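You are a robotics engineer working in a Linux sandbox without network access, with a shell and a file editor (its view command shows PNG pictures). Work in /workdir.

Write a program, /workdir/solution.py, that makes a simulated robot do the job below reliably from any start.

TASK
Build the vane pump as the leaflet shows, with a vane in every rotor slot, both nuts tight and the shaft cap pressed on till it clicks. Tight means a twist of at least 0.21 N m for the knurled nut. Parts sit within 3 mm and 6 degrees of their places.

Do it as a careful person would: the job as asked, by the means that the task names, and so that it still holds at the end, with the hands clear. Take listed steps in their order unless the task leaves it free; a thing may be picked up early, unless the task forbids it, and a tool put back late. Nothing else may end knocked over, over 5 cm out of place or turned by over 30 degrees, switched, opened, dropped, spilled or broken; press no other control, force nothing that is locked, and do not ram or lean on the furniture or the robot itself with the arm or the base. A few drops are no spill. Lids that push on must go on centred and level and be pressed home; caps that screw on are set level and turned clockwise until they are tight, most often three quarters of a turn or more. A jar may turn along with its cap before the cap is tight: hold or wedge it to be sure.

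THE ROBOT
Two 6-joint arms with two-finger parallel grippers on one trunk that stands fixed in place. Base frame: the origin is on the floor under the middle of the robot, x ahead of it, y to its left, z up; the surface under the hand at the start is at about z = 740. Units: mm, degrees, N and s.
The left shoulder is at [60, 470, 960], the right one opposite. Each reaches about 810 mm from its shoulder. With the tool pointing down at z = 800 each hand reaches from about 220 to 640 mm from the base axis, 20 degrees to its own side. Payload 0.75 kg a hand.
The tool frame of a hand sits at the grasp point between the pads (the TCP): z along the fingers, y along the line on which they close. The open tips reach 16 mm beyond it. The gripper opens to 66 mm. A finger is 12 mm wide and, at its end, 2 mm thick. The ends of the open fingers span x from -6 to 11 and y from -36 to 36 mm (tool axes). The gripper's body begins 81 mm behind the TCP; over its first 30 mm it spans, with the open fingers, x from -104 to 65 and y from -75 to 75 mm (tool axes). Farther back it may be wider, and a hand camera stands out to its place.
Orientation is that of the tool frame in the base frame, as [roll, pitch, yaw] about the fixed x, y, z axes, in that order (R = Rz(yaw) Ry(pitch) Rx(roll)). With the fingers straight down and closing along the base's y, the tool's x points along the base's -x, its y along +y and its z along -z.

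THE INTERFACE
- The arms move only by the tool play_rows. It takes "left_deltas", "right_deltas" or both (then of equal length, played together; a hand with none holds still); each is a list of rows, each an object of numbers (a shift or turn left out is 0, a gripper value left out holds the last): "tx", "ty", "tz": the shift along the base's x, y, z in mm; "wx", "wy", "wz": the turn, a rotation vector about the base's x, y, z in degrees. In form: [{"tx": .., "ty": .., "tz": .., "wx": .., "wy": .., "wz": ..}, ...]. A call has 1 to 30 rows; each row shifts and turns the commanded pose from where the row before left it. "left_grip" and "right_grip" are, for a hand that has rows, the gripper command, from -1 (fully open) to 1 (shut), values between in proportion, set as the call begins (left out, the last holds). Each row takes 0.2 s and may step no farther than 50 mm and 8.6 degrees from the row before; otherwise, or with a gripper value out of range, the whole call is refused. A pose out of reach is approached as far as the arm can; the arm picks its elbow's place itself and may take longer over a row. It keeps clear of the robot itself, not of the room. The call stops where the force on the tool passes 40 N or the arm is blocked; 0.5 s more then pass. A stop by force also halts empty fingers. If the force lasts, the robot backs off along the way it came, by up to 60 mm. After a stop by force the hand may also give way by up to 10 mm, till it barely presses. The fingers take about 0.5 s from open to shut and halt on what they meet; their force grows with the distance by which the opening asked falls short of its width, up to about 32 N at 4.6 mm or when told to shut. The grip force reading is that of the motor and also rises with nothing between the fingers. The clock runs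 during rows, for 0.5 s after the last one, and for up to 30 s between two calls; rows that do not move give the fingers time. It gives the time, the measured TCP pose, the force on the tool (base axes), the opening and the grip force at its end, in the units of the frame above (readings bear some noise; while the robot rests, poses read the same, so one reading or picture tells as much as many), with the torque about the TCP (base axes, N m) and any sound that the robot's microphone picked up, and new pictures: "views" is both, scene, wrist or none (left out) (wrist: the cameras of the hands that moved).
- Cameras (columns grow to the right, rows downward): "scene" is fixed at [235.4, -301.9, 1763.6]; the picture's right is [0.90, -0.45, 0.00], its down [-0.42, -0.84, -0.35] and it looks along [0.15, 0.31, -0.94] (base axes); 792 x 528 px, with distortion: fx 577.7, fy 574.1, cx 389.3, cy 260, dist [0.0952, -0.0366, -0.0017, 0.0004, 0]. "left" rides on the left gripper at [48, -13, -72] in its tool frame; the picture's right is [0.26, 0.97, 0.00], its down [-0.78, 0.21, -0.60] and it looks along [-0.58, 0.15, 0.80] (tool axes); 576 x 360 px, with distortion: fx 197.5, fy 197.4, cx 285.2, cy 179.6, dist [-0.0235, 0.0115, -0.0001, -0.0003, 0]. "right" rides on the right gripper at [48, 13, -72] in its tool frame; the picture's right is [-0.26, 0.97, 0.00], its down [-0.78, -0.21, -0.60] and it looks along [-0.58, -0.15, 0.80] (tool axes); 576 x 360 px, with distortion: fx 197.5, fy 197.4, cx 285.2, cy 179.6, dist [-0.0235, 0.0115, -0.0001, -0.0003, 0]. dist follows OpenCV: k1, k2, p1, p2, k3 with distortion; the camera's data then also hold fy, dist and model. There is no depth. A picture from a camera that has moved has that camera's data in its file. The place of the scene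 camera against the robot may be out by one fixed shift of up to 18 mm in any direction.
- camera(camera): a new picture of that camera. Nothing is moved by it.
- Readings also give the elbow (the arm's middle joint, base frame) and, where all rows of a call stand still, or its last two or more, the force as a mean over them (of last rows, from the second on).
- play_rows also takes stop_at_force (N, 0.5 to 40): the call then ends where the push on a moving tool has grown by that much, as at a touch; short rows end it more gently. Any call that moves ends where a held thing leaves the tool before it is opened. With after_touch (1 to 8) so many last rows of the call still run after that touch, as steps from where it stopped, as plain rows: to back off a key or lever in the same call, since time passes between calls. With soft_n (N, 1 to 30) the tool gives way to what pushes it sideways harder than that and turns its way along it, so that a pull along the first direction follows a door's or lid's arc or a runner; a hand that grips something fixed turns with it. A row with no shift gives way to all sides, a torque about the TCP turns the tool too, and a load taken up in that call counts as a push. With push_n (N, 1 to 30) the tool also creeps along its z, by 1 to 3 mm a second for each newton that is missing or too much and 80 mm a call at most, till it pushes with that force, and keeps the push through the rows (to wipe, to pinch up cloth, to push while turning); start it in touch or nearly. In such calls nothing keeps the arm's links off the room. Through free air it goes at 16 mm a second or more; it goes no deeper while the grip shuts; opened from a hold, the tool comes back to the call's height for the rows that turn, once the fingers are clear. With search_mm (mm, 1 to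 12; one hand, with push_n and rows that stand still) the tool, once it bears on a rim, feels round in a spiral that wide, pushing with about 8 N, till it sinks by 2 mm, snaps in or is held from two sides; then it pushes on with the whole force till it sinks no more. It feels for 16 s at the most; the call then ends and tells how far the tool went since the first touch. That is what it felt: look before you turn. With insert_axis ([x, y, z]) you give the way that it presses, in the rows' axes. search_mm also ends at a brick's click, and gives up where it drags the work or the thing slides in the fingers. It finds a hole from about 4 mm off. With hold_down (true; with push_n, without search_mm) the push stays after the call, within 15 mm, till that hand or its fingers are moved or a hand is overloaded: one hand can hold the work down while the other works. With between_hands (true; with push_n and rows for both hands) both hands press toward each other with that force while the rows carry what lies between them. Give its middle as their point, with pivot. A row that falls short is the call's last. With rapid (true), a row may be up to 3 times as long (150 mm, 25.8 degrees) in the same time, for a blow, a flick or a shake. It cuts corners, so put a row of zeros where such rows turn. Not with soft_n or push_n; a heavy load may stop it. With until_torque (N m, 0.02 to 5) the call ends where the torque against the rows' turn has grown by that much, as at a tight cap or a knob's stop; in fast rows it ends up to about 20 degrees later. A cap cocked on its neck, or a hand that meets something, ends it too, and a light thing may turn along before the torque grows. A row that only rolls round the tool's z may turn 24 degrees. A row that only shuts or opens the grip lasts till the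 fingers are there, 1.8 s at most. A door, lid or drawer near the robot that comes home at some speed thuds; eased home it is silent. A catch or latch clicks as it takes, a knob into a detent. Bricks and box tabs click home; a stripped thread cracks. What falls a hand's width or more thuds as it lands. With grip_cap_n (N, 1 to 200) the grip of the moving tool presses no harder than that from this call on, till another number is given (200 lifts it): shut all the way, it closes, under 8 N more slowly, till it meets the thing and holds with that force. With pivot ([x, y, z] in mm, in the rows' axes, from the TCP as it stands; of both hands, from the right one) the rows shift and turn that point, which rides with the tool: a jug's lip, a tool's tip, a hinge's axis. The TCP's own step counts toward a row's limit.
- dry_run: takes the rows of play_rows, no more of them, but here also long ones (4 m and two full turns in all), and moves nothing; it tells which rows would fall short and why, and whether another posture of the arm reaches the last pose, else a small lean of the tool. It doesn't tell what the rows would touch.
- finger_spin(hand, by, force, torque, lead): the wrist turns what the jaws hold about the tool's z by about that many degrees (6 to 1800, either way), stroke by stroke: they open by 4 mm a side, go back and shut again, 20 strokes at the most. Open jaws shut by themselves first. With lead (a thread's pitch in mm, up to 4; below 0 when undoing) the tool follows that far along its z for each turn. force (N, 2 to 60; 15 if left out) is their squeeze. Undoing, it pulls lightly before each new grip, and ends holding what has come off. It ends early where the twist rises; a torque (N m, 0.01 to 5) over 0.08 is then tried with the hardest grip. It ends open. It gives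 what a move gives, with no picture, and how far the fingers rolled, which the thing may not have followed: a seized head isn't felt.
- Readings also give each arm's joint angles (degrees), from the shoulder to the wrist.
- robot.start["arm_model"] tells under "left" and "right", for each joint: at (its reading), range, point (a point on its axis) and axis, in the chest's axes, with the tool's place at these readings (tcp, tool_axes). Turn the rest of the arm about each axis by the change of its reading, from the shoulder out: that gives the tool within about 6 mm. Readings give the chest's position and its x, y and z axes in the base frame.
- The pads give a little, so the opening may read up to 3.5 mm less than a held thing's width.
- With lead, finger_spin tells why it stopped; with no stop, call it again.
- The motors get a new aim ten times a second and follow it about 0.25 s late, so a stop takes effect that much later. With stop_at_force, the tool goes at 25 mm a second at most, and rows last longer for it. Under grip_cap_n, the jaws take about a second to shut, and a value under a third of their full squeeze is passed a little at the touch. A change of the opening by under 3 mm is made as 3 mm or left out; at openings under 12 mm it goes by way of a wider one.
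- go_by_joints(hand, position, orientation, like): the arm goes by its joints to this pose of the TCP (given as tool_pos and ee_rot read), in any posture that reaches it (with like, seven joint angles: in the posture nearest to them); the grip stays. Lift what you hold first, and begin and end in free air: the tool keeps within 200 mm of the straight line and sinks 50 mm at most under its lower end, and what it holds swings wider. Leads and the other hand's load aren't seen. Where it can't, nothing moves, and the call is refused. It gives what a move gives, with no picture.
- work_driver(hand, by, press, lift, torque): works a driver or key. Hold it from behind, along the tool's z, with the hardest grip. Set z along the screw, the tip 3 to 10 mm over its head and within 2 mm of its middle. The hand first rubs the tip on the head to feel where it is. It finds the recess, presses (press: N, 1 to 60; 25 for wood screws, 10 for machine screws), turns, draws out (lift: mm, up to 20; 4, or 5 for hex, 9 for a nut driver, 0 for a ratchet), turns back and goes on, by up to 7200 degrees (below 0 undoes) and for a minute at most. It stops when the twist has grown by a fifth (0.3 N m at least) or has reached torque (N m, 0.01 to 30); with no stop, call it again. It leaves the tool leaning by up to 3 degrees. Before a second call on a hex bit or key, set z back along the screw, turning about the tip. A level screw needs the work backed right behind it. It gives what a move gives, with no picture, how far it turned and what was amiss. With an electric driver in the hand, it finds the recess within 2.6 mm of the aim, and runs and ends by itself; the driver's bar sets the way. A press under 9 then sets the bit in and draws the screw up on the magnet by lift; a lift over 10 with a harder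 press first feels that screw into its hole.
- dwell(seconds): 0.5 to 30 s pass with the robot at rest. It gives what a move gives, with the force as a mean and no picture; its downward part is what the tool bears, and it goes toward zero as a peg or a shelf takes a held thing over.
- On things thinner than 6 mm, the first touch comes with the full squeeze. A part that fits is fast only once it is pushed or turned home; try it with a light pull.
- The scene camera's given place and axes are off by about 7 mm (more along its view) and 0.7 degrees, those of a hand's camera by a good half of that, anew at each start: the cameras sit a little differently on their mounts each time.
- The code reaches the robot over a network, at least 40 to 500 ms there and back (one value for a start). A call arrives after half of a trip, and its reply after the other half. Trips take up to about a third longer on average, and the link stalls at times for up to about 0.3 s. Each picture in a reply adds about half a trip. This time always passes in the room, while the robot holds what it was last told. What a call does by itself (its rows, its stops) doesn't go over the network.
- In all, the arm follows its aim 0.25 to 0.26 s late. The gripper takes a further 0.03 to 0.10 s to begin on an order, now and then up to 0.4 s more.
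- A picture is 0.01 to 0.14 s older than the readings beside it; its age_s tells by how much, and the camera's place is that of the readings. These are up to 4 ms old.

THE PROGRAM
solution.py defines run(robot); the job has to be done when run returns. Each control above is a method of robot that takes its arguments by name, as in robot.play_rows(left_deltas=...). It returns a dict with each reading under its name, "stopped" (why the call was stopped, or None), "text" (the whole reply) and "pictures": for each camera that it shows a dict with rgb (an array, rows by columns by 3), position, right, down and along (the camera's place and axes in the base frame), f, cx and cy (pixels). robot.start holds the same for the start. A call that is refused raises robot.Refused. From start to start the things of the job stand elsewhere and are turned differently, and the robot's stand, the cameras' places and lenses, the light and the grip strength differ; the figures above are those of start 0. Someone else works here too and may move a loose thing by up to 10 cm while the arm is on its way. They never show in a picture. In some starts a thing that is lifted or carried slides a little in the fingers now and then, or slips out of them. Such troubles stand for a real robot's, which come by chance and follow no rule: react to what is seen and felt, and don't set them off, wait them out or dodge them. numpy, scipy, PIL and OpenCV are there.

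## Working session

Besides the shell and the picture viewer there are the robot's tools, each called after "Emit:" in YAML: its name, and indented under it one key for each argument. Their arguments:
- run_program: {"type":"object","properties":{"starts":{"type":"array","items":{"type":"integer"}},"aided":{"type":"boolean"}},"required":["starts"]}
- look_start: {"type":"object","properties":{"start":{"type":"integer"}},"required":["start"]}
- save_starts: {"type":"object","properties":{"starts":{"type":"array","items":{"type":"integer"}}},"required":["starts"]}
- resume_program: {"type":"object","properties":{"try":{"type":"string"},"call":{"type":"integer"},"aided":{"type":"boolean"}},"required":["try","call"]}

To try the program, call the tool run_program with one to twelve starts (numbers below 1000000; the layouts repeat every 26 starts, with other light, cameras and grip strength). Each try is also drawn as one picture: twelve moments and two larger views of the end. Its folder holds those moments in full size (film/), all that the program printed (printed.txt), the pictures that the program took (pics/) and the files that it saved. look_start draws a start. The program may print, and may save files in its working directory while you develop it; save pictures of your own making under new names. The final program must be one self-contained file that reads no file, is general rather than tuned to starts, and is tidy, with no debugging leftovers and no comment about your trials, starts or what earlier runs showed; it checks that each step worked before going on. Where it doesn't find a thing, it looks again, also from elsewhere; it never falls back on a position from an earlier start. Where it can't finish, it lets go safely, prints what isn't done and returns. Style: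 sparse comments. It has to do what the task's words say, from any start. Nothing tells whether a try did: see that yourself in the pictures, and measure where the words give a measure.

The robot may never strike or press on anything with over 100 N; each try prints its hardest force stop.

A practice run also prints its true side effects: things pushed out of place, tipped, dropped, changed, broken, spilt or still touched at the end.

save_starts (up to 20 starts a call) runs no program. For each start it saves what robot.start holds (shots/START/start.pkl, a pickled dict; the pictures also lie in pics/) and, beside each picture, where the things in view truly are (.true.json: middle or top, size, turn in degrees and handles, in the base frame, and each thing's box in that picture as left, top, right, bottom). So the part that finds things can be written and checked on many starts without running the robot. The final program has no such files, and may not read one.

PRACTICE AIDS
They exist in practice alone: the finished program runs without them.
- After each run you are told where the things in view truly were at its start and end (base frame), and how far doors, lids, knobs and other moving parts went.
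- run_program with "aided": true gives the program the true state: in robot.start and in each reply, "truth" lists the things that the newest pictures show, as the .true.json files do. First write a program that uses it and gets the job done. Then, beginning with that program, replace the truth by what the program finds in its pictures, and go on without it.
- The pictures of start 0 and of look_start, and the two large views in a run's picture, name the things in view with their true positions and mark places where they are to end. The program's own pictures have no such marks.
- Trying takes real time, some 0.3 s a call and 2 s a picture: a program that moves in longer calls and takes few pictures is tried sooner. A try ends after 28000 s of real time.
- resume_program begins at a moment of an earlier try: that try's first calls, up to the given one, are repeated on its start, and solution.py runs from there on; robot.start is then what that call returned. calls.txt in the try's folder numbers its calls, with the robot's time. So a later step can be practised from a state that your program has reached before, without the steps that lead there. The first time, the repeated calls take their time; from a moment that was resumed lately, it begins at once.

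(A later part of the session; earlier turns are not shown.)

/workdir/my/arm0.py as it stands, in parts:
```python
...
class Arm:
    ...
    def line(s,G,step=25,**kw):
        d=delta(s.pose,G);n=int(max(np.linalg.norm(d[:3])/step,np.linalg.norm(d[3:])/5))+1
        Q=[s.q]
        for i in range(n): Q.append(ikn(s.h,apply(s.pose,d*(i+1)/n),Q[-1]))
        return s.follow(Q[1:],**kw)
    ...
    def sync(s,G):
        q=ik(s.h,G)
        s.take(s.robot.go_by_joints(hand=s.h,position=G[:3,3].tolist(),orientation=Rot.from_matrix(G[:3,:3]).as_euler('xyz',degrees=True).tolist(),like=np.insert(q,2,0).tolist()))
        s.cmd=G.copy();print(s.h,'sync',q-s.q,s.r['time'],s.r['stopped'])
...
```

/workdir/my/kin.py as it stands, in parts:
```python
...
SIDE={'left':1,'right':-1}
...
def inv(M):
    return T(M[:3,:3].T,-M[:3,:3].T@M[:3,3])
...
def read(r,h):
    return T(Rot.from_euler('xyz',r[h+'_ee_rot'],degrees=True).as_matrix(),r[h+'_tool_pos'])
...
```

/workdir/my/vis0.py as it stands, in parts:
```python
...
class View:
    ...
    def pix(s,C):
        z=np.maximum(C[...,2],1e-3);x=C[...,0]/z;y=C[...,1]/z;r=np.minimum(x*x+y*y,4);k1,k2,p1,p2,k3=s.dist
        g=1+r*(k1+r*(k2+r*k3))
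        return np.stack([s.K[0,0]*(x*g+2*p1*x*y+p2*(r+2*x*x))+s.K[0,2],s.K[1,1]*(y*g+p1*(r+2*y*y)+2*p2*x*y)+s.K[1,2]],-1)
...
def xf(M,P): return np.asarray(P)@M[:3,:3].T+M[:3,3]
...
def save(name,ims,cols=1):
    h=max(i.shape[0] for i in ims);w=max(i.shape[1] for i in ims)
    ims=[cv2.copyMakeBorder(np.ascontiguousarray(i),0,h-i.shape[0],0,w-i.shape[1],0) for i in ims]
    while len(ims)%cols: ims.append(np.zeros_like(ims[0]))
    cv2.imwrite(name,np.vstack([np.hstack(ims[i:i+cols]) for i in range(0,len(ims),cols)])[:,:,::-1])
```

```bash
cd /workdir; cat runs/009_start11/out.txt
```

```text
0 own right [ 377.0 -648.5  850.3] [-28.5  20.2 105.6  -1.8  65.6  -7.8] [-0.1 -1.2 -0.5  0.2  0.2  0.1] 66.1
1 own left [ 375.1  647.9  851.4] [-28.7  19.9 105.8  -1.5  65.9  -8.0] [ 0.1 -1.0 -0.6 -0.1 -0.1  0.3] 66.1
2 own right [ 376.8 -649.4  850.2] [-28.6  20.2 105.5  -1.8  65.6  -7.7] [-0.1 -1.2 -0.5  0.2  0.2  0.1] 50.2
3 own left [ 375.5  648.7  851.5] [-28.7  19.9 105.7  -1.7  65.8  -8.0] [ 0.1 -1.0 -0.6 -0.1 -0.1  0.3] 50.2
4 own right [ 377.0 -649.6  850.3] [-28.6  20.2 105.4  -1.8  65.7  -7.7] [-0.1 -1.2 -0.5  0.2  0.2  0.1] 33.8
5 own left [ 376.0  649.3  851.7] [-28.7  19.9 105.6  -1.8  65.8  -7.7] [ 0.1 -1.0 -0.6 -0.1 -0.1  0.3] 33.8
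6 own right [ 377.2 -649.7  850.3] [-28.6  20.3 105.4  -1.8  65.7  -7.7] [-0.1 -1.2 -0.5  0.2  0.2  0.1] 17.9
7 own left [ 376.4  649.2  851.5] [-28.7  19.9 105.6  -1.7  65.6  -7.7] [ 0.1 -1.0 -0.6 -0.1 -0.1  0.3] 17.9
8 own right [ 377.3 -649.9  850.2] [-28.6  20.3 105.3  -1.8  65.7  -7.7] [-0.1 -1.2 -0.5  0.2  0.2  0.1] 6.1
9 own left [ 376.1  649.1  851.1] [-28.7  20.1 105.5  -1.7  65.9  -7.7] [ 0.1 -1.0 -0.6 -0.1 -0.1  0.3] 6.1
10 own right [ 377.3 -649.9  850.4] [-28.6  20.3 105.3  -1.8  65.7  -7.7] [-0.1 -1.2 -0.5  0.2  0.2  0.1] 0.0
11 own left [ 376.3  649.7  851.2] [-28.7  20.1 105.4  -1.8  65.9  -7.6] [ 0.1 -1.0 -0.6 -0.1 -0.1  0.3] 0.0
12 own right [ 377.3 -650.0  850.3] [-28.6  20.3 105.3  -1.8  65.7  -7.7] [-0.1 -1.2 -0.5  0.2  0.2  0.1] 65.7
13 own left [ 376.7  649.3  851.1] [-28.7  20.1 105.4  -1.7  65.8  -7.8] [ 0.1 -1.0 -0.6 -0.1 -0.1  0.3] 65.7
sing 0 860 [-0.1 -0.7  0.3 -0.2  0.2  0.1] [ -5.8  20.0 119.2  -0.3  -7.0  -0.1] 38.2
sing 0 830 [-0.2 -0.1 -0.5  0.1 -0.1  0.0] [ -5.8  24.8 119.8  -1.0 -12.7   0.9] 39.7
sing 0 815 [ 0.4 -0.6  0.9 -0.0 -0.3 -0.1] [ -5.8  27.1 119.7  -0.1 -15.1  -0.0] 40.7
sing 0 800 [-0.2 -0.6  0.3 -0.0 -0.2  0.0] [ -5.8  29.7 119.6  -0.1 -17.5   0.0] 41.7
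sing 0 790 [-0.2 -0.2  0.2 -0.0 -0.2  0.1] [ -5.8  31.4 119.4  -0.4 -19.0   0.1] 42.7
sing 0 800 [ 0.6  0.3  1.0 -0.0 -0.2  0.3] [ -5.8  29.6 119.5  -0.8 -17.3   0.5] 43.5
sing 0 830 [ 0.3 -0.9 -1.3  0.1 -0.0 -0.1] [ -5.8  24.9 119.6   0.0 -12.5   0.0] 44.8
sing 0 900 [-0.7  0.8  1.1  0.1 -0.1 -0.0] [ -5.6  14.2 118.1   3.3  -0.3  -3.2] 47.0
sing 3 860 [-0.1 -1.6 17.9 -0.2  3.9  0.2] [ -7.1  17.5 116.2  50.6   3.8 -54.2] 49.5
sing 3 830 [-26.9  -0.2  -5.8   0.5  11.1  -0.2] [ -7.1  21.8 119.0  45.5   3.5 -48.9] 51.1
sing 3 815 [-48.4   2.2 -28.5   1.1  17.2  -0.2] [ -7.1  25.4 120.1  31.6   4.4 -35.0] 52.6
sing 3 800 [-83.9   3.5 -39.8   0.7  28.4   1.0] [ -7.1  26.9 120.2   6.5  13.4 -11.7] 54.4
sing 3 790 [-84.9   2.7 -29.6   0.7  26.0   0.7] [ -7.3  26.5 122.2  10.1   9.5 -15.1] 56.0
sing 3 800 [-85.0   2.6 -39.6   0.8  25.8   0.4] [ -7.3  26.5 122.3  10.4   9.3 -15.2] 57.5
sing 3 830 [-85.3   2.3 -69.8   1.2  25.7   0.0] [ -7.4  26.5 122.5  11.8   9.0 -16.2] 58.9
sing 3 900 [ -86.1    2.1 -140.2    2.0   25.5   -0.8] [ -7.5  26.4 122.7  12.7   8.8 -15.9] 60.4
sing 8 860 [ 5.7 -3.6  3.5 -0.6 -0.6  0.1] [  -9.3   20.6  117.7  127.5   10.4 -136.2] 64.7
sing 8 830 [-1.7 -1.3 -3.0  0.1  0.2 -0.7] [  -9.0   25.2  119.5  145.7   14.4 -153.7] 66.1
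sing 8 815 [ 1.2  0.1  1.5  0.2  0.1 -0.2] [  -9.0   27.3  118.9  147.4   15.8 -155.9] 67.1
sing 8 800 [-0.1  0.7  1.0  0.2  0.0  0.0] [  -9.0   29.7  119.1  151.6   18.2 -160.4] 68.1
sing 8 790 [ 0.5  0.5  0.8  0.1  0.2  0.0] [  -9.0   31.4  118.7  153.3   19.2 -162.2] 69.1
sing 8 800 [ 0.1 -1.8  0.1 -0.1 -0.4 -0.5] [  -9.1   30.0  119.1  153.9   18.8 -162.5] 69.9
sing 8 830 [ 0.8  0.4 -1.5  0.1 -0.2 -0.3] [  -8.9   25.3  119.2  145.4   14.6 -153.5] 71.2
sing 8 900 [ 1.4 -0.5  0.7 -0.1 -0.0  0.1] [ -9.1  14.8 117.0  84.8   8.5 -92.6] 73.5
14 finger left [ 348.7   59.3  898.4] [ 48.7  22.0  94.9  22.2  45.8 -54.7] [-0.3 -0.9 -1.0  0.5  0.4 -0.5] 65.7
15 finger left [ 348.7   59.3  898.4] [ 48.7  22.0  94.9  22.2  45.8 -54.7] [-0.3 -0.9 -1.0  0.5  0.4 -0.5] 65.7
16 finger left [ 348.7   59.3  898.4] [ 48.7  22.0  94.9  22.2  45.8 -54.7] [-0.3 -0.9 -1.0  0.5  0.4 -0.5] 65.7
17 base left [ 478.6  165.9  880.6] [ 34.0  30.3  81.7   6.1  57.7 -23.4] [ -8.5  12.0 -23.1   0.5   0.4  -0.5] 65.7
18 base left [ 518.6  130.3  907.6] [ 32.9  33.6  72.7  12.8  54.8 -58.9] [ -8.6  11.7 -22.6   0.5   0.4  -0.5] 65.7
19 base left [ 485.2   61.2  907.8] [46.4 35.0 71.0 -9.8 50.6 26.4] [ -9.9  11.5 -23.0   0.5   0.4  -0.5] 65.7
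20 base left [ 520.7   62.6  910.8] [ 40.8  34.9  73.6   3.2  38.2 -21.0] [ -9.0   9.8 -20.7   0.5   0.4  -0.5] 65.7
21 base left [ 458.7  121.4  894.8] [ 40.4  21.3 100.1   4.9  25.6 -23.6] [-10.4   7.6 -14.9   0.5   0.4  -0.5] 65.7
22 base left [ 478.7  198.6  843.3] [ 24.5  28.2  97.7  33.3  41.6 -98.3] [ -9.0   9.1 -17.7   0.5   0.4  -0.5] 65.7
23 cover left [ 590.7  188.3  816.1] [ 26.9  43.3  75.1   5.2  35.7 -22.1] [ -7.2  16.1 -33.6   0.5   0.4  -0.5] 65.7
24 cover left [ 638.1  197.6  820.6] [ 20.3  48.1  68.6  30.0  33.6 -80.5] [ -6.7  20.8 -42.9   0.5   0.4  -0.5] 65.7
25 base right [ 460.5    0.6  912.1] [ 53.4  37.8  67.3 -16.5  46.7 -90.8] [-22.4 -24.7  30.1   0.5  -0.8  -0.4] 65.7
26 base right [458.0 -29.6 903.5] [  53.5   41.1   60.5  -19.1   63.0 -175.1] [-22.4 -16.8  24.2   0.5  -0.8  -0.4] 65.7
27 base right [415.6 -41.7 853.2] [ 62.1  57.4  43.6 -34.8  90.8 175.2] [-20.3 -27.3  24.2   0.5  -0.8  -0.4] 65.7
28 tray right [403.6 -93.8 886.0] [ 57.3  23.9  97.9 -39.7  42.2 142.7] [-64.1 -21.4 -23.3   0.5  -0.8  -0.4] 65.7
29 tray right [ 418.5 -132.4  907.9] [ 56.6  21.5  99.6 -47.7  49.9 146.0] [-81.0 -12.2 -33.6   0.5  -0.8  -0.4] 65.7
30 rotor right [ 391.2 -174.1  908.4] [ 53.9  11.0 114.7 -47.2  39.6 144.6] [-106.8   24.3  -88.5    0.5   -0.8   -0.4] 65.7
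31 rotor right [ 276.3 -230.4  893.2] [ 54.5   9.7 112.7 -11.2  70.3 106.0] [-139.1   53.7 -115.9    0.5   -0.8   -0.4] 65.7
32 tray right [133.3 -11.4 878.0] [  65.0   20.0  126.6  112.1   43.4   60.2] [-227.8   77.0 -187.8    0.5   -0.8   -0.4] 65.7
```

```bash
cd /workdir
cat > my/t.py <<'E'
import sys;sys.path.insert(0,'my')
import pickle
from vis0 import *
S=pickle.load(open('runs/009_start11/shots.pkl','rb'))
ims=[]
for i in (0,4,14,15):
    im=S[i][2]['rgb'];im=(255*(im/255.)**.5).astype(np.uint8)
    im=cv2.resize(im,None,fx=1.6,fy=1.6,interpolation=cv2.INTER_CUBIC)
    for x in range(0,576,50): cv2.putText(im,str(x),(int(x*1.6),10),0,.35,(255,0,0));cv2.line(im,(int(x*1.6),0),(int(x*1.6),18),(255,0,0))
    for y in range(50,360,50): cv2.putText(im,str(y),(0,int(y*1.6)),0,.35,(255,0,0));cv2.line(im,(0,int(y*1.6)),(18,int(y*1.6)),(255,0,0))
    ims.append(im)
save('my/a.png',ims,2)
E
python3 my/t.py
```

```text
(no output)
```

View /workdir/my/a.png

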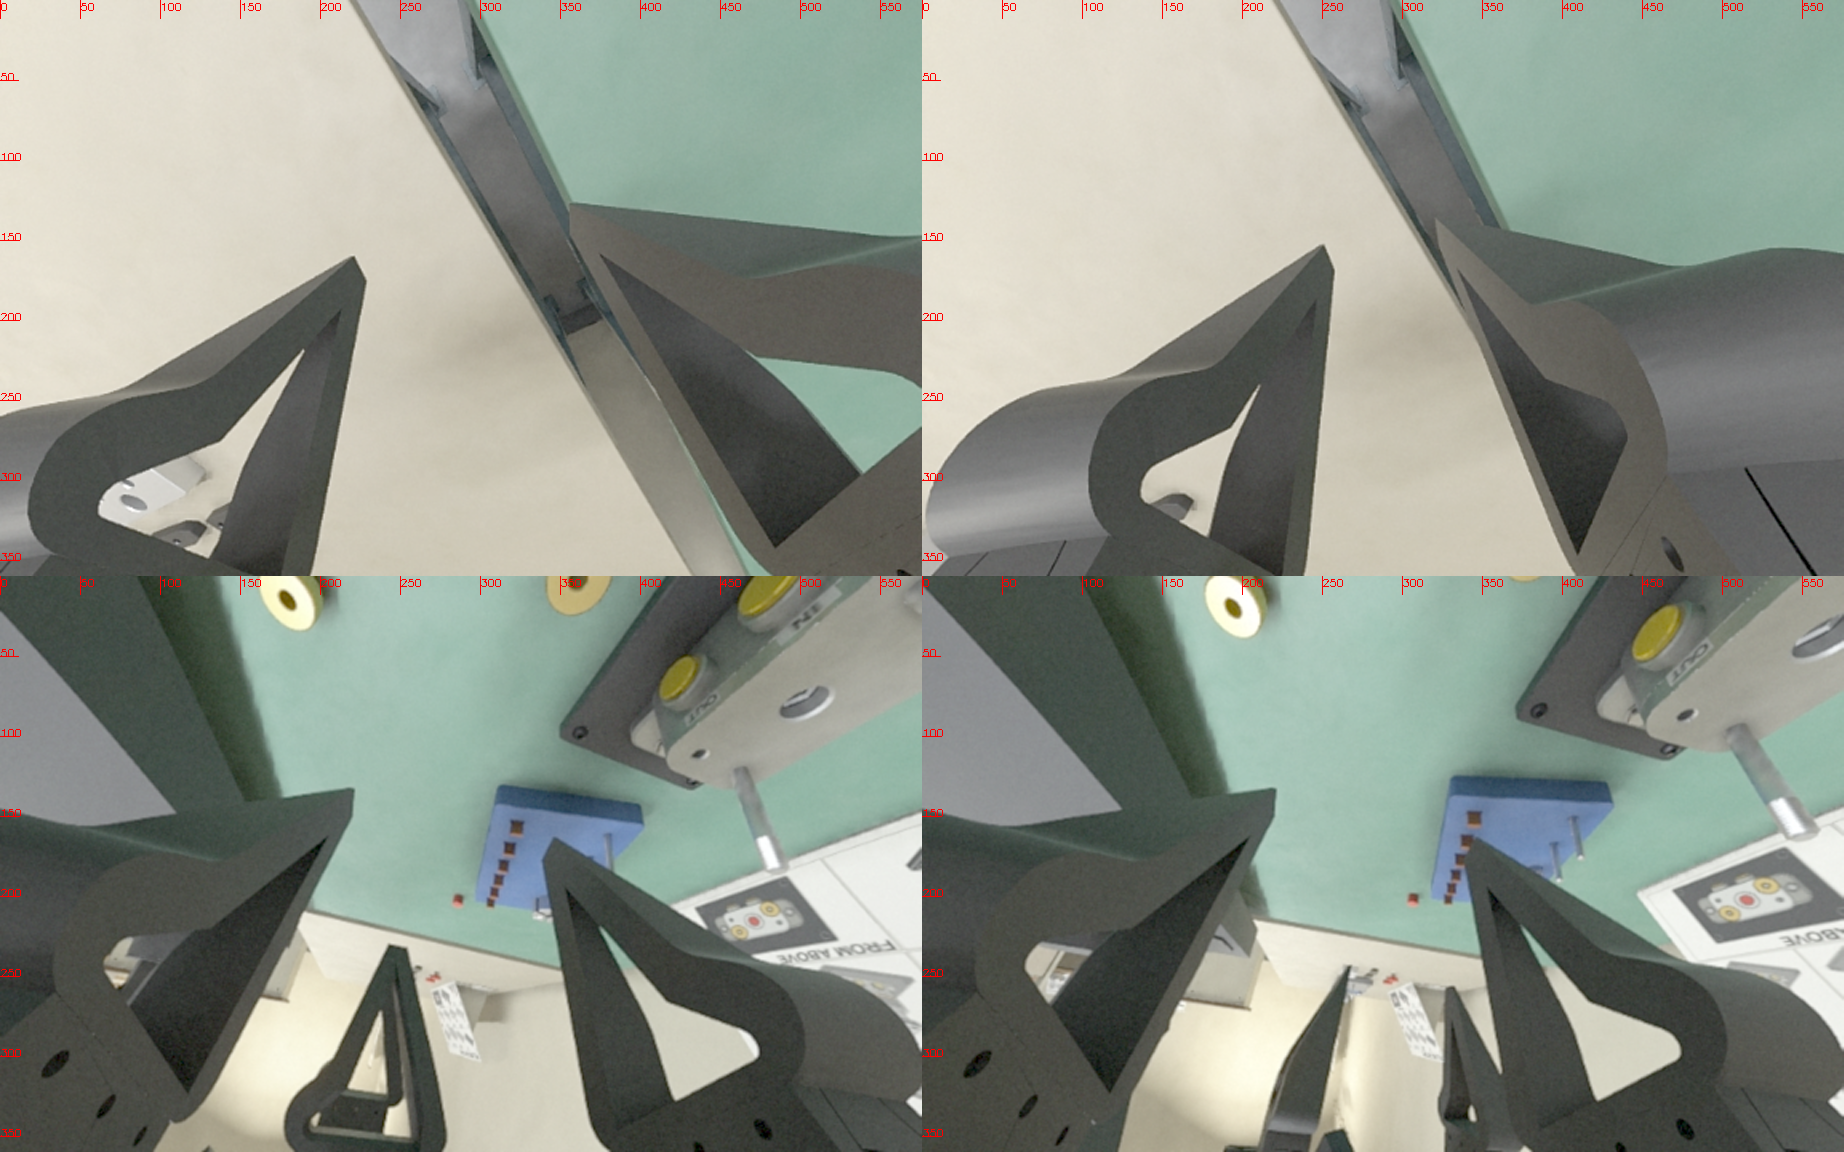

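```bash
cd /workdir; cat > my/t.py <<'E'
import sys;sys.path.insert(0,'my')
import pickle
from vis0 import *
np.set_printoptions(precision=1,suppress=True,linewidth=200)
S=pickle.load(open('runs/009_start11/shots.pkl','rb'))
va,vb=View(S[0][2]),View(S[4][2])
M=inv(S[0][3])@va.T;print(M.round(4).tolist())
for i in (1,):print((inv(S[i][3])@View(S[i][2]).T).round(4).tolist())
for n,s,a,b in (('tip',-1,(354,257),(401,245)),('back',-1,(366,282),(412,270)),('apex',-1,(340,309),(393,299)),('ikink',-1,(220,441),(309,428)),('okink',-1,(125,391),(206,377)),('tip',1,(570,203),(514,217)),('apex',1,(600,254),(535,264)),('kink',1,(742,278),(611,304)),('far',1,(775,547),(656,555))):
    f=lambda x:np.r_[va.pix(xf(inv(M),x+[0,s*33.05,0]))-((np.array(a)+.5)/1.6-.5),vb.pix(xf(inv(M),x+[0,s*16.9,0]))-((np.array(b)+.5)/1.6-.5)]
    r=least_squares(f,[5.,0,0]);print(n,s,r.x,r.fun)
# mean start pictures
for h in SIDE:
    for s in range(0,26,3):
        d=pickle.load(open(f'shots/{s}/start.pkl','rb'));p=d['pictures'][h]
        print(h,s,(inv(read(d,h))@View(p).T)[:3,3],p['cx'],p['cy'],p['f'],p['dist'].tolist()) if s<4 else 0
E
python3 my/t.py
```

```text
[[-0.2585, -0.7744, -0.5774, 48.0626], [0.966, -0.208, -0.1535, 12.6298], [-0.0012, -0.5975, 0.8019, -72.327], [0.0, 0.0, 0.0, 1.0]]
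[[0.2532, -0.7758, -0.5779, 48.3178], [0.9674, 0.2031, 0.1512, -13.2055], [0.0001, -0.5973, 0.802, -72.2719], [0.0, 0.0, 0.0, 1.0]]
tip -1 [ 5.8  0.3 14.9] [-0.  -0.1  0.   0.1]
back -1 [-2.5  1.3 12.2] [-0.1 -0.4  0.1  0.4]
apex -1 [-0.2 -1.6 -3.8] [ 0.1  0.5 -0.1 -0.4]
ikink -1 [  9.6  -4.1 -46.7] [ 0.   0.1 -0.  -0.1]
okink -1 [ 18.4 -20.1 -40.5] [ 0.1  0.5 -0.1 -0.5]
tip 1 [ 6.5  2.1 14. ] [ 0.   0.1 -0.  -0.1]
apex 1 [-0.   4.1 -3.5] [-0.3 -1.2  0.3  1.2]
kink 1 [ 16.7   8.8 -39.8] [ 0.   0.1 -0.  -0.2]
far 1 [-19.6   9.5 -58.4] [ 0.   0.3 -0.  -0.3]
left 0 [ 48.7 -12.8 -72.2] 285.2 179.6 197.5 [-0.0235, 0.0115, -0.0001, -0.0003, 0.0]
left 3 [ 48.  -12.5 -72.4] 285.2 179.6 197.5 [-0.0235, 0.0115, -0.0001, -0.0003, 0.0]
right 0 [ 48.4  12.4 -72.2] 285.2 179.6 197.5 [-0.0235, 0.0115, -0.0001, -0.0003, 0.0]
right 3 [ 48.3  12.6 -72.6] 285.2 179.6 197.5 [-0.0235, 0.0115, -0.0001, -0.0003, 0.0]
```

```bash
cd /workdir; mkdir -p src; cat > src/a_geom.py <<'E'
"""Builds the vane pump: one hand carries and fits each part while the other watches it."""
import cv2
import numpy as np
from scipy.spatial.transform import Rotation

# ---------------------------------------------------------------- geometry (mm, degrees)

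TABLE = 740.0
UP = np.array([0.0, 0.0, 1.0])
DEG = np.pi / 180
norm = np.linalg.norm


def rx(a):
    c, s = np.cos(a * DEG), np.sin(a * DEG)
    return np.array([[1, 0, 0], [0, c, -s], [0, s, c]])


def ry(a):
    c, s = np.cos(a * DEG), np.sin(a * DEG)
    return np.array([[c, 0, s], [0, 1, 0], [-s, 0, c]])


def rz(a):
    c, s = np.cos(a * DEG), np.sin(a * DEG)
    return np.array([[c, -s, 0], [s, c, 0], [0, 0, 1]])


def frame(p=(0, 0, 0), R=None):
    M = np.eye(4)
    M[:3, 3] = p
    if R is not None:
        M[:3, :3] = R
    return M


def flat(x=0.0, y=0.0, z=0.0, yaw=0.0):
    return frame((x, y, z), rz(yaw))


def inv(M):
    return frame(-M[:3, :3].T @ M[:3, 3], M[:3, :3].T)


def xf(M, P):
    return np.asarray(P, float) @ M[:3, :3].T + M[:3, 3]


def turn(w):
    return cv2.Rodrigues(np.asarray(w, float) * DEG)[0]


def delta(A, B):
    """Shift and turn, in the outer axes, that take pose A to pose B."""
    w = Rotation.from_matrix(B[:3, :3] @ A[:3, :3].T, assume_valid=True).as_rotvec(degrees=True) \
        if False else Rotation.from_matrix(B[:3, :3] @ A[:3, :3].T).as_rotvec(degrees=True)
    return np.r_[B[:3, 3] - A[:3, 3], w]


def moved(A, d):
    return frame(A[:3, 3] + d[:3], turn(d[3:]) @ A[:3, :3])


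def shifted(A, d):
    return frame(A[:3, 3] + d, A[:3, :3])


def raised(A, h):
    return shifted(A, UP * h)


def skew(v):
    return np.array([[0, -v[2], v[1]], [v[2], 0, -v[0]], [-v[1], v[0], 0]])


def wrap(a, period=360):
    return (a + period / 2) % period - period / 2


def heading(v):
    return np.arctan2(v[1], v[0]) / DEG


def yaw_of(M):
    return heading(M[:3, 0])


def tilt_of(M):
    return np.arccos(np.clip(M[2, 2], -1, 1)) / DEG


def tool(p, azimuth, tilt):
    """Tool pose whose fingers point down and, by tilt, toward azimuth."""
    return frame(p, rz(azimuth) @ ry(-tilt) @ np.diag([-1.0, 1.0, -1.0]))


E
python3 - <<'E'
s=open('/workdir/src/a_geom.py').read()
s=s.replace("""    w = Rotation.from_matrix(B[:3, :3] @ A[:3, :3].T, assume_valid=True).as_rotvec(degrees=True) \\
        if False else Rotation.from_matrix(B[:3, :3] @ A[:3, :3].T).as_rotvec(degrees=True)
    return np.r_[B[:3, 3] - A[:3, 3], w]""","""    w = Rotation.from_matrix(B[:3, :3] @ A[:3, :3].T).as_rotvec(degrees=True)
    return np.concatenate([B[:3, 3] - A[:3, 3], w])""")
open('/workdir/src/a_geom.py','w').write(s)
E
cat > src/b_shape.py <<'E'
# ---------------------------------------------------------------- shapes

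SPACING = 2.0
FAN = np.arange(16) * np.pi / 8
FACES = np.vstack([np.c_[np.cos(FAN), np.sin(FAN), 0 * FAN], UP, -UP])


class Shape:
    """A thing as edge samples (for fitting) and rounded blocks (for sight lines and clearance)."""

    def __init__(self):
        self.P, self.D = np.zeros((0, 3)), np.zeros((0, 3))
        self.blocks = []
        self.drums = []

    def line(self, a, b):
        a, b = np.asarray(a, float), np.asarray(b, float)
        n = int(norm(b - a) / SPACING + 0.5)
        if n:
            self.P = np.vstack([self.P, a + np.outer((np.arange(n) + 0.5) / n, b - a)])
            self.D = np.vstack([self.D, np.tile((b - a) / norm(b - a), (n, 1))])
        return self

    def path(self, points, closed=False):
        for a, b in zip(points, list(points[1:]) + list(points[:1]) * closed):
            self.line(a, b)
        return self

    def arc(self, at, r, z, a0=0, a1=360, r2=None):
        r2 = r2 or r
        n = max(int((a1 - a0) * DEG * r / SPACING + 0.5), int((a1 - a0) / 30), 1)
        a = (a0 + (np.arange(n) + 0.5) / n * (a1 - a0)) * DEG
        D = np.c_[-r * np.sin(a), r2 * np.cos(a), 0 * a]
        self.P = np.vstack([self.P, np.c_[at[0] + r * np.cos(a), at[1] + r2 * np.sin(a), 0 * a + z]])
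        self.D = np.vstack([self.D, D / norm(D, axis=1)[:, None]])
        return self

    def loop(self, hx, hy, r, z, at=(0, 0)):
        x, y = at
        for k, (sx, sy) in enumerate(((1, 1), (-1, 1), (-1, -1), (1, -1))):
            if r > 1:
                self.arc((x + sx * (hx - r), y + sy * (hy - r)), r, z, 90 * k, 90 * k + 90)
        for s in (1, -1):
            self.line((x - hx + r, y + s * hy, z), (x + hx - r, y + s * hy, z))
            self.line((x + s * hx, y - hy + r, z), (x + s * hx, y + hy - r, z))
        return self

    def block(self, hx, hy, r, z0, z1, at=(0, 0), edges='tbs', bevel=0.0):
        """Upright rounded block; edges names what shows of it: top, bottom, sides."""
        if 't' in edges:
            self.loop(hx - bevel, hy - bevel, max(r - bevel, 0), z1 - bevel, at)
        if 'b' in edges:
            self.loop(hx - bevel, hy - bevel, max(r - bevel, 0), z0 + bevel, at)
        item = (flat(at[0], at[1], (z0 + z1) / 2), np.array([hx, hy, (z1 - z0) / 2, r]))
        self.blocks.append(item)
        if 's' in edges:
            self.drums.append(item)
        return self

    def rod(self, r, z0, z1, at=(0, 0), edges='tbs', bevel=0.0):
        return self.block(r, r, r, z0, z1, at, edges, bevel)

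    def add(self, other, M=np.eye(4), edges=True):
        self.blocks += [(M @ B, size) for B, size in other.blocks]
        if edges:
            self.P = np.vstack([self.P, xf(M, other.P)])
            self.D = np.vstack([self.D, other.D @ M[:3, :3].T])
            self.drums += [(M @ B, size) for B, size in other.drums]
        return self

    def outline(self, eye):
        """Edge samples, with the side outlines as they show from eye."""
        P, D = [self.P], [self.D]
        for M, (hx, hy, hz, r) in self.drums:
            e = (eye - M[:3, 3]) @ M[:3, :3]
            n = max(int(2 * hz / SPACING), 1)
            z = ((np.arange(n) + 0.5) / n * 2 - 1) * max(hz - 0.7, 0)
            for sx, sy in ((1, 1), (-1, 1), (-1, -1), (1, -1)):
                cx, cy = sx * (hx - r), sy * (hy - r)
                d = np.hypot(e[0] - cx, e[1] - cy)
                if d < r + 0.5:
                    continue
                for side in (1, -1):
                    a = np.arctan2(e[1] - cy, e[0] - cx) + side * np.arccos(r / d)
                    if np.cos(a) * sx >= 0 and np.sin(a) * sy >= 0:
                        P.append(xf(M, (cx + r * np.cos(a), cy + r * np.sin(a), 0)) + np.outer(z, M[:3, 2]))
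                        D.append(np.tile(M[:3, 2], (n, 1)))
        return np.vstack(P), np.vstack(D)

    def hides(self, eye, P, grow=-0.45):
        """Which of the points P lie behind this shape's blocks, seen from eye."""
        hidden = np.zeros(len(P), bool)
        ray = P - eye
        length = norm(ray, axis=1)
        for M, (hx, hy, hz, r) in self.blocks:
            c = M[:3, 3] - eye
            reach = np.sqrt(hx * hx + hy * hy + hz * hz) + max(grow, 0) * 1.8
            t = np.clip(ray @ c / length ** 2, 0, 1)
            near = np.flatnonzero((norm(ray * t[:, None] - c, axis=1) < reach) & ~hidden)
            if not len(near):
                continue
            A = FACES @ M[:3, :3].T
            room = np.abs(FACES) @ (hx - r, hy - r, hz - r) + r + grow + A @ c
            rate = ray[near] @ A.T
            t = room / np.where(np.abs(rate) < 1e-9, 1e-9, rate)
            enter = np.where(rate < 0, t, 0).max(1)
            leave = np.where(rate >= 0, t, 1).min(1)
            hidden[near] = np.maximum(enter, 0) < np.minimum(leave, 1)
        return hidden

    def distance(self, P):
        """Distance of each point from the nearest block."""
        best = np.full(P.shape[:-1], 1e3)
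        for M, (hx, hy, hz, r) in self.blocks:
            q = np.abs((P - M[:3, 3]) @ M[:3, :3]) - (hx - r, hy - r, hz)
            side = np.hypot(np.maximum(q[..., 0], 0), np.maximum(q[..., 1], 0)) - r \
                + np.minimum(np.maximum(q[..., 0], q[..., 1]), 0)
            best = np.minimum(best, np.hypot(np.maximum(side, 0), np.maximum(q[..., 2], 0))
                              + np.minimum(np.maximum(side, q[..., 2]), 0))
        return best


E
cat > src/d_view.py <<'E'
# ---------------------------------------------------------------- pictures

class View:
    """One picture: its lens, its stated pose and its field of edge directions."""

    def __init__(self, picture):
        self.rgb = np.asarray(picture['rgb'])
        self.size = np.array(self.rgb.shape[1::-1])
        u, _, vt = np.linalg.svd(np.array([picture['right'], picture['down'], picture['along']], float).T)
        self.pose = frame(picture['position'], u @ vt)
        self.K = np.array([[picture['f'], 0, picture['cx']],
                           [0, picture.get('fy', picture['f']), picture['cy']], [0, 0, 1]], float)
        self.dist = np.array(picture.get('dist', np.zeros(5)), float)
        self.limit = (self.rays([(0, 0), self.size])[:, :2] ** 2).sum(1).max() * 1.1
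        self.mask = None
        soft = cv2.GaussianBlur(np.sqrt(self.rgb.astype(np.float32) + 10) * 16, (0, 0), 0.75)
        gx, gy = (cv2.Scharr(soft, -1, *d, scale=1 / 32) for d in ((1, 0), (0, 1)))
        self.energy = np.dstack([(gx * gx - gy * gy).sum(2), (2 * gx * gy).sum(2)])
        strength = np.hypot(self.energy[..., 0], self.energy[..., 1])
        self.faint = max(2.6 * np.sqrt(np.median(strength)), 3.0)
        self.field = self.energy / (strength + (1.5 * self.faint) ** 2)[..., None]

    def pixels(self, C):
        z = np.maximum(C[..., 2], 1e-3)
        x, y = C[..., 0] / z, C[..., 1] / z
        r = np.minimum(x * x + y * y, self.limit)
        k1, k2, p1, p2, k3 = self.dist
        g = 1 + r * (k1 + r * (k2 + r * k3))
        return np.stack([self.K[0, 0] * (x * g + 2 * p1 * x * y + p2 * (r + 2 * x * x)) + self.K[0, 2],
                         self.K[1, 1] * (y * g + p1 * (r + 2 * y * y) + 2 * p2 * x * y) + self.K[1, 2]], -1)

    def rays(self, uv):
        n = cv2.undistortPoints(np.array(uv, float).reshape(-1, 1, 2), self.K, self.dist)[:, 0]
        return np.c_[n, np.ones(len(n))]

    def shows(self, C):
        uv = self.pixels(C)
        ok = (C[..., 2] > 15) & (uv > 3).all(-1) & (uv < self.size - 4).all(-1)
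        if self.mask is not None:
            u, v = np.clip(uv, 0, self.size - 1).astype(int).reshape(-1, 2).T
            ok &= ~self.mask[v, u].reshape(ok.shape)
        return ok

    def normals(self, C, D):
        """Pixels of edge samples, the edges' normals there and the pixel length each stands for."""
        uv = self.pixels(C)
        t = (self.pixels(C + 0.05 * D) - uv) * 20
        length = norm(t, axis=-1) + 1e-9
        return uv, t[..., ::-1] * (1, -1) / length[..., None], length * SPACING

    def edges_near(self, uv, n, spread):
        """Offset along n of the likeliest edge near each pixel, and the trust in it."""
        reach = int(2.2 * spread + 2)
        d = np.arange(-reach, reach + 0.1, 0.5)
        at = (uv[:, None] + d[None, :, None] * n[:, None]).astype(np.float32)
        e = cv2.remap(self.energy, at[..., 0], at[..., 1], cv2.INTER_CUBIC)
        g = np.sqrt(np.maximum(e[..., 0] * (n[:, :1] ** 2 - n[:, 1:] ** 2) + e[..., 1] * 2 * n[:, :1] * n[:, 1:], 0))
        a, b, c = g[:, :-2], g[:, 1:-1], g[:, 2:]
        peak = (b >= a) & (b > c)
        offset = d[1:-1] + peak * 0.25 * (a - c) / np.minimum(a - 2 * b + c, -1e-6)
        trust = peak * b * b / (b * b + self.faint ** 2) * np.exp(-0.5 * (offset / spread) ** 2)
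        pick = np.arange(len(uv)), (trust * (b + 3 * self.faint) ** 0.3).argmax(1)
        return offset[pick], trust[pick]


class Sight:
    """The edges of a shape that should show in a view; M is the shape's pose in the camera."""

    def __init__(self, view, shape, M, screen=None, most=500):
        self.view = view
        eye = inv(M)[:3, 3]
        P, D = shape.outline(eye)
        self.whole = len(P)
        keep = view.shows(xf(M, P))
        P, D = P[keep], D[keep]
        length = view.normals(xf(M, P), D @ M[:3, :3].T)[2]
        step = max(2.0, length.sum() / (1.5 * most))
        keep = np.diff(np.floor(np.cumsum(length) / step), prepend=0) > 0
        P, D, length = P[keep], D[keep], np.maximum(length[keep], step)
        keep = ~shape.hides(eye, P)
        if screen is not None and keep.any():
            keep[keep] = ~screen.hides(eye, P[keep], 0.8)
        self.P, self.D, self.weight = P[keep], D[keep], np.minimum(length[keep], 5.0) / 4

    def project(self, M):
        return self.view.normals(xf(M, self.P), self.D @ M[:3, :3].T)[:2]

    def score(self, M, spread=0.9):
        """Share of the edges that the picture bears out."""
        if len(self.P) < 6:
            return 0.0
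        return np.average(self.view.edges_near(*self.project(M), spread)[1], weights=self.weight)

    def terms(self, M, spread):
        """Normal equations for a small shift and turn of the shape in its own axes."""
        if len(self.P) < 3:
            return np.zeros((6, 6)), np.zeros(6)
        uv, n = self.project(M)
        offset, trust = self.view.edges_near(uv, n, spread)
        C = xf(M, self.P)
        a = n * self.view.K[[0, 1], [0, 1]] / C[:, 2:]
        a = np.c_[a, -(a * C[:, :2]).sum(1) / C[:, 2]] @ M[:3, :3]
        J = np.c_[a, np.cross(self.P, a) * DEG]
        w = trust * self.weight / (0.6 + 0.5 * spread ** 2)
        return J.T @ (J * w[:, None]), J.T @ (w * offset)

    def best_shifts(self, M, reach, count=3):
        """Pixel shifts within reach that lay the edges best on the picture: (score, shift)."""
        if len(self.P) < 6:
            return []
        uv, n = self.project(M)
        pad = reach + 1
        field = cv2.copyMakeBorder(self.view.field, pad, pad, pad, pad, cv2.BORDER_CONSTANT)
        windows = np.lib.stride_tricks.sliding_window_view(field, (2 * reach + 1,) * 2, axis=(0, 1))
        u, v = (np.clip(uv.round(), 0, self.view.size - 1).astype(int) + 1).T
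        direction = np.c_[n[:, 0] ** 2 - n[:, 1] ** 2, 2 * n[:, 0] * n[:, 1]] * (self.weight / self.weight.sum())[:, None]
        total = np.tensordot(direction.astype(np.float32), windows[v, u], 2)
        total = cv2.GaussianBlur(total, (0, 0), 0.8)
        v, u = np.nonzero(total >= cv2.dilate(total, np.ones((5, 5))))
        order = np.argsort(-total[v, u])[:count]
        return [(total[v[i], u[i]], np.array([u[i], v[i]], float) - reach) for i in order]

    def slid(self, M, shift):
        """M after the turn of the camera that shifts the shape in the picture by shift."""
        uv = self.project(M)[0].mean(0)
        a, b = (r / norm(r) for r in self.view.rays([uv, uv + shift]))
        return frame(R=turn(np.cross(a, b) / DEG)) @ M


def nudge(d):
    return frame(d[:3], turn(d[3:]))


def local_delta(A, B):
    return delta(np.eye(4), inv(A) @ B)


E
cat > my/dev.py <<'E'
import glob,pickle,json,sys
for _f in sorted(glob.glob('/workdir/src/*.py')): exec(compile(open(_f).read(),_f,'exec'))
np.set_printoptions(precision=2,suppress=True,linewidth=200)
def save(name,ims,cols=1):
    h=max(i.shape[0] for i in ims);w=max(i.shape[1] for i in ims)
    ims=[cv2.copyMakeBorder(np.ascontiguousarray(i),0,h-i.shape[0],0,w-i.shape[1],0) for i in ims]
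    while len(ims)%cols: ims.append(np.zeros_like(ims[0]))
    cv2.imwrite(name,np.vstack([np.hstack(ims[i:i+cols]) for i in range(0,len(ims),cols)])[:,:,::-1])
def overlay(v,sets,size=480,centre=None,half=None,flip=True,text='',gamma=.8):
    """sets: list of pixel arrays"""
    allp=np.vstack([s for s in sets if len(s)]+[np.zeros((0,2))])
    if centre is None: centre=(allp.max(0)+allp.min(0))/2 if len(allp) else v.size/2
    if half is None: half=max((allp.max(0)-allp.min(0)).max()/2+10,25) if len(allp) else 280
    sc=size/2/half*(-1 if flip else 1)
    A=np.array([[sc,0,size/2-sc*centre[0]],[0,sc,size/2-sc*centre[1]]])
    im=cv2.warpAffine((255*(v.rgb/255.)**gamma).astype(np.uint8),A,(size,size),flags=cv2.INTER_CUBIC)
    for s,col in zip(sets,[(255,0,255),(255,255,0),(0,255,255),(255,0,0),(255,128,0)]*9):
        for u in s: cv2.circle(im,tuple(((A@[u[0],u[1],1])*4).round().clip(-9999,19999).astype(int).tolist()),4,col,-1,cv2.LINE_AA,2)
    cv2.putText(im,text,(3,14),0,.45,(0,0,0),3);cv2.putText(im,text,(3,14),0,.45,(255,255,255),1)
    return im
def rect(v,M,z,ext=(-60,60,-40,40),sc=8,gamma=.8):
    x,y=np.meshgrid(np.arange(ext[0],ext[1],1/sc),np.arange(ext[3],ext[2],-1/sc))
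    uv=v.pixels(xf(M,np.stack([x,y,x*0+z],-1))).astype(np.float32)
    im=cv2.remap((255*(v.rgb/255.)**gamma).astype(np.uint8),uv[...,0],uv[...,1],cv2.INTER_CUBIC)
    for X in range(int(np.ceil(ext[0]/10)*10),ext[1],10):
        for Y in range(int(np.ceil(ext[2]/10)*10),ext[3],10):
            cv2.circle(im,(int((X-ext[0])*sc),int((ext[3]-Y)*sc)),3 if X==Y==0 else 1,(255,0,0),-1)
    return im
def fit1(v,shape,M0,sig=(15,15,15,4,4,4),reach=25,yaws=(0,),spreads=(3,3,2,2,1.5,1.2,1,1,1)):
    best=None;L=np.diag(1/np.array(sig,float)**2)
    c=[]
    for y in yaws:
        M=M0@flat(yaw=y);s=Sight(v,shape,M,most=200)
        c+=[(sc,s.slid(M,sh)) for sc,sh in s.best_shifts(M,reach)] if reach else [(0,M)]
    c.sort(key=lambda t:-t[0])
    for sc,M in c[:5]:
        for i,sp in enumerate(spreads):
            if i%3==0: s=Sight(v,shape,M)
            H,g=s.terms(M,sp);M=M@nudge(np.linalg.solve(H+L,g-L@local_delta(M0,M)*.3))
        sc=s.score(M)
        if best is None or sc>best[0]: best=(sc,M,s)
    return best
def loadpic(path):
    p=json.load(open(path+'.json'));p['rgb']=cv2.imread(path+'.png')[:,:,::-1].copy();return p
def darkmask(v):
    pass
E
cat > my/t.py <<'E'
exec(open('/workdir/my/dev.py').read())
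S=pickle.load(open('runs/008_start11/shots.pkl','rb'));S2=pickle.load(open('runs/009_start11/shots.pkl','rb'))
b=Shape().block(48,29,14,-44,0,edges='ts').arc((0,0),7.6,0)
for s in(1,-1): b.arc((35*s,-13*s),3.6,0).rod(3.8,0,72,(35*s,13*s),'ts')
ims=[];out=[]
for p in [S[i][2] for i in (8,11,12)]+[S2[i][2] for i in (14,17,18,19,20,21,22,25,26)]:
    v=View(p);M0=inv(v.pose)@flat(480,93,794,-98)
    r=fit1(v,b,M0,reach=40,yaws=(-6,-3,0,3,6))
    if r is None: continue
    sc,M,s=r;print(sc,v.faint,delta(v.pose@M0,v.pose@M));out.append((p,M))
    ims.append(overlay(v,[s.project(M)[0]],400,text='%d %.2f'%(len(ims),sc)))
save('my/a.png',ims,4);pickle.dump(out,open('my/baseviews.pkl','wb'))
E
time python3 my/t.py
```

```text
0.5791500205699652 3.5134983 [-0.17 -1.12  4.81  0.34 -2.53  3.7 ]
0.6699970049746625 3.1704395 [ 0.76  8.94  2.73  1.96 -3.18  4.33]
0.7310546962663038 3.2990108 [-3.77  6.23  2.25  3.15 -1.58  3.76]
0.652737011479485 3.6914237 [ 4.62 -9.6  12.73  0.74 -3.37  3.88]
0.6339564433488594 3.4726107 [ 1.81 -0.31  0.89 -0.19 -3.19  3.77]
0.6720138139772589 3.5329165 [ 1.15  2.88  2.4   0.73 -2.44  4.19]
0.5379110913988463 3.6254861 [11.71  3.62  9.32  1.68 -3.48  4.21]
0.7860491187832934 3.37474 [13.79  2.16 -1.82 -4.18 -5.96 -2.68]
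0.6478115451167027 3.3226256 [ 3.15 -2.48  8.17  1.31 -3.19  3.71]
0.6873660154076058 3.6358864 [-10.1   -0.83   1.82   1.49  -2.16   3.72]
0.677171879302998 3.186209 [-1.82  9.12  8.39  3.23  1.36  7.14]
0.8304509159356142 3.0 [-0.82  6.55 10.03  1.61  1.63  6.88]
real	0m3.806s
user	0m3.089s
sys	0m0.365s
```

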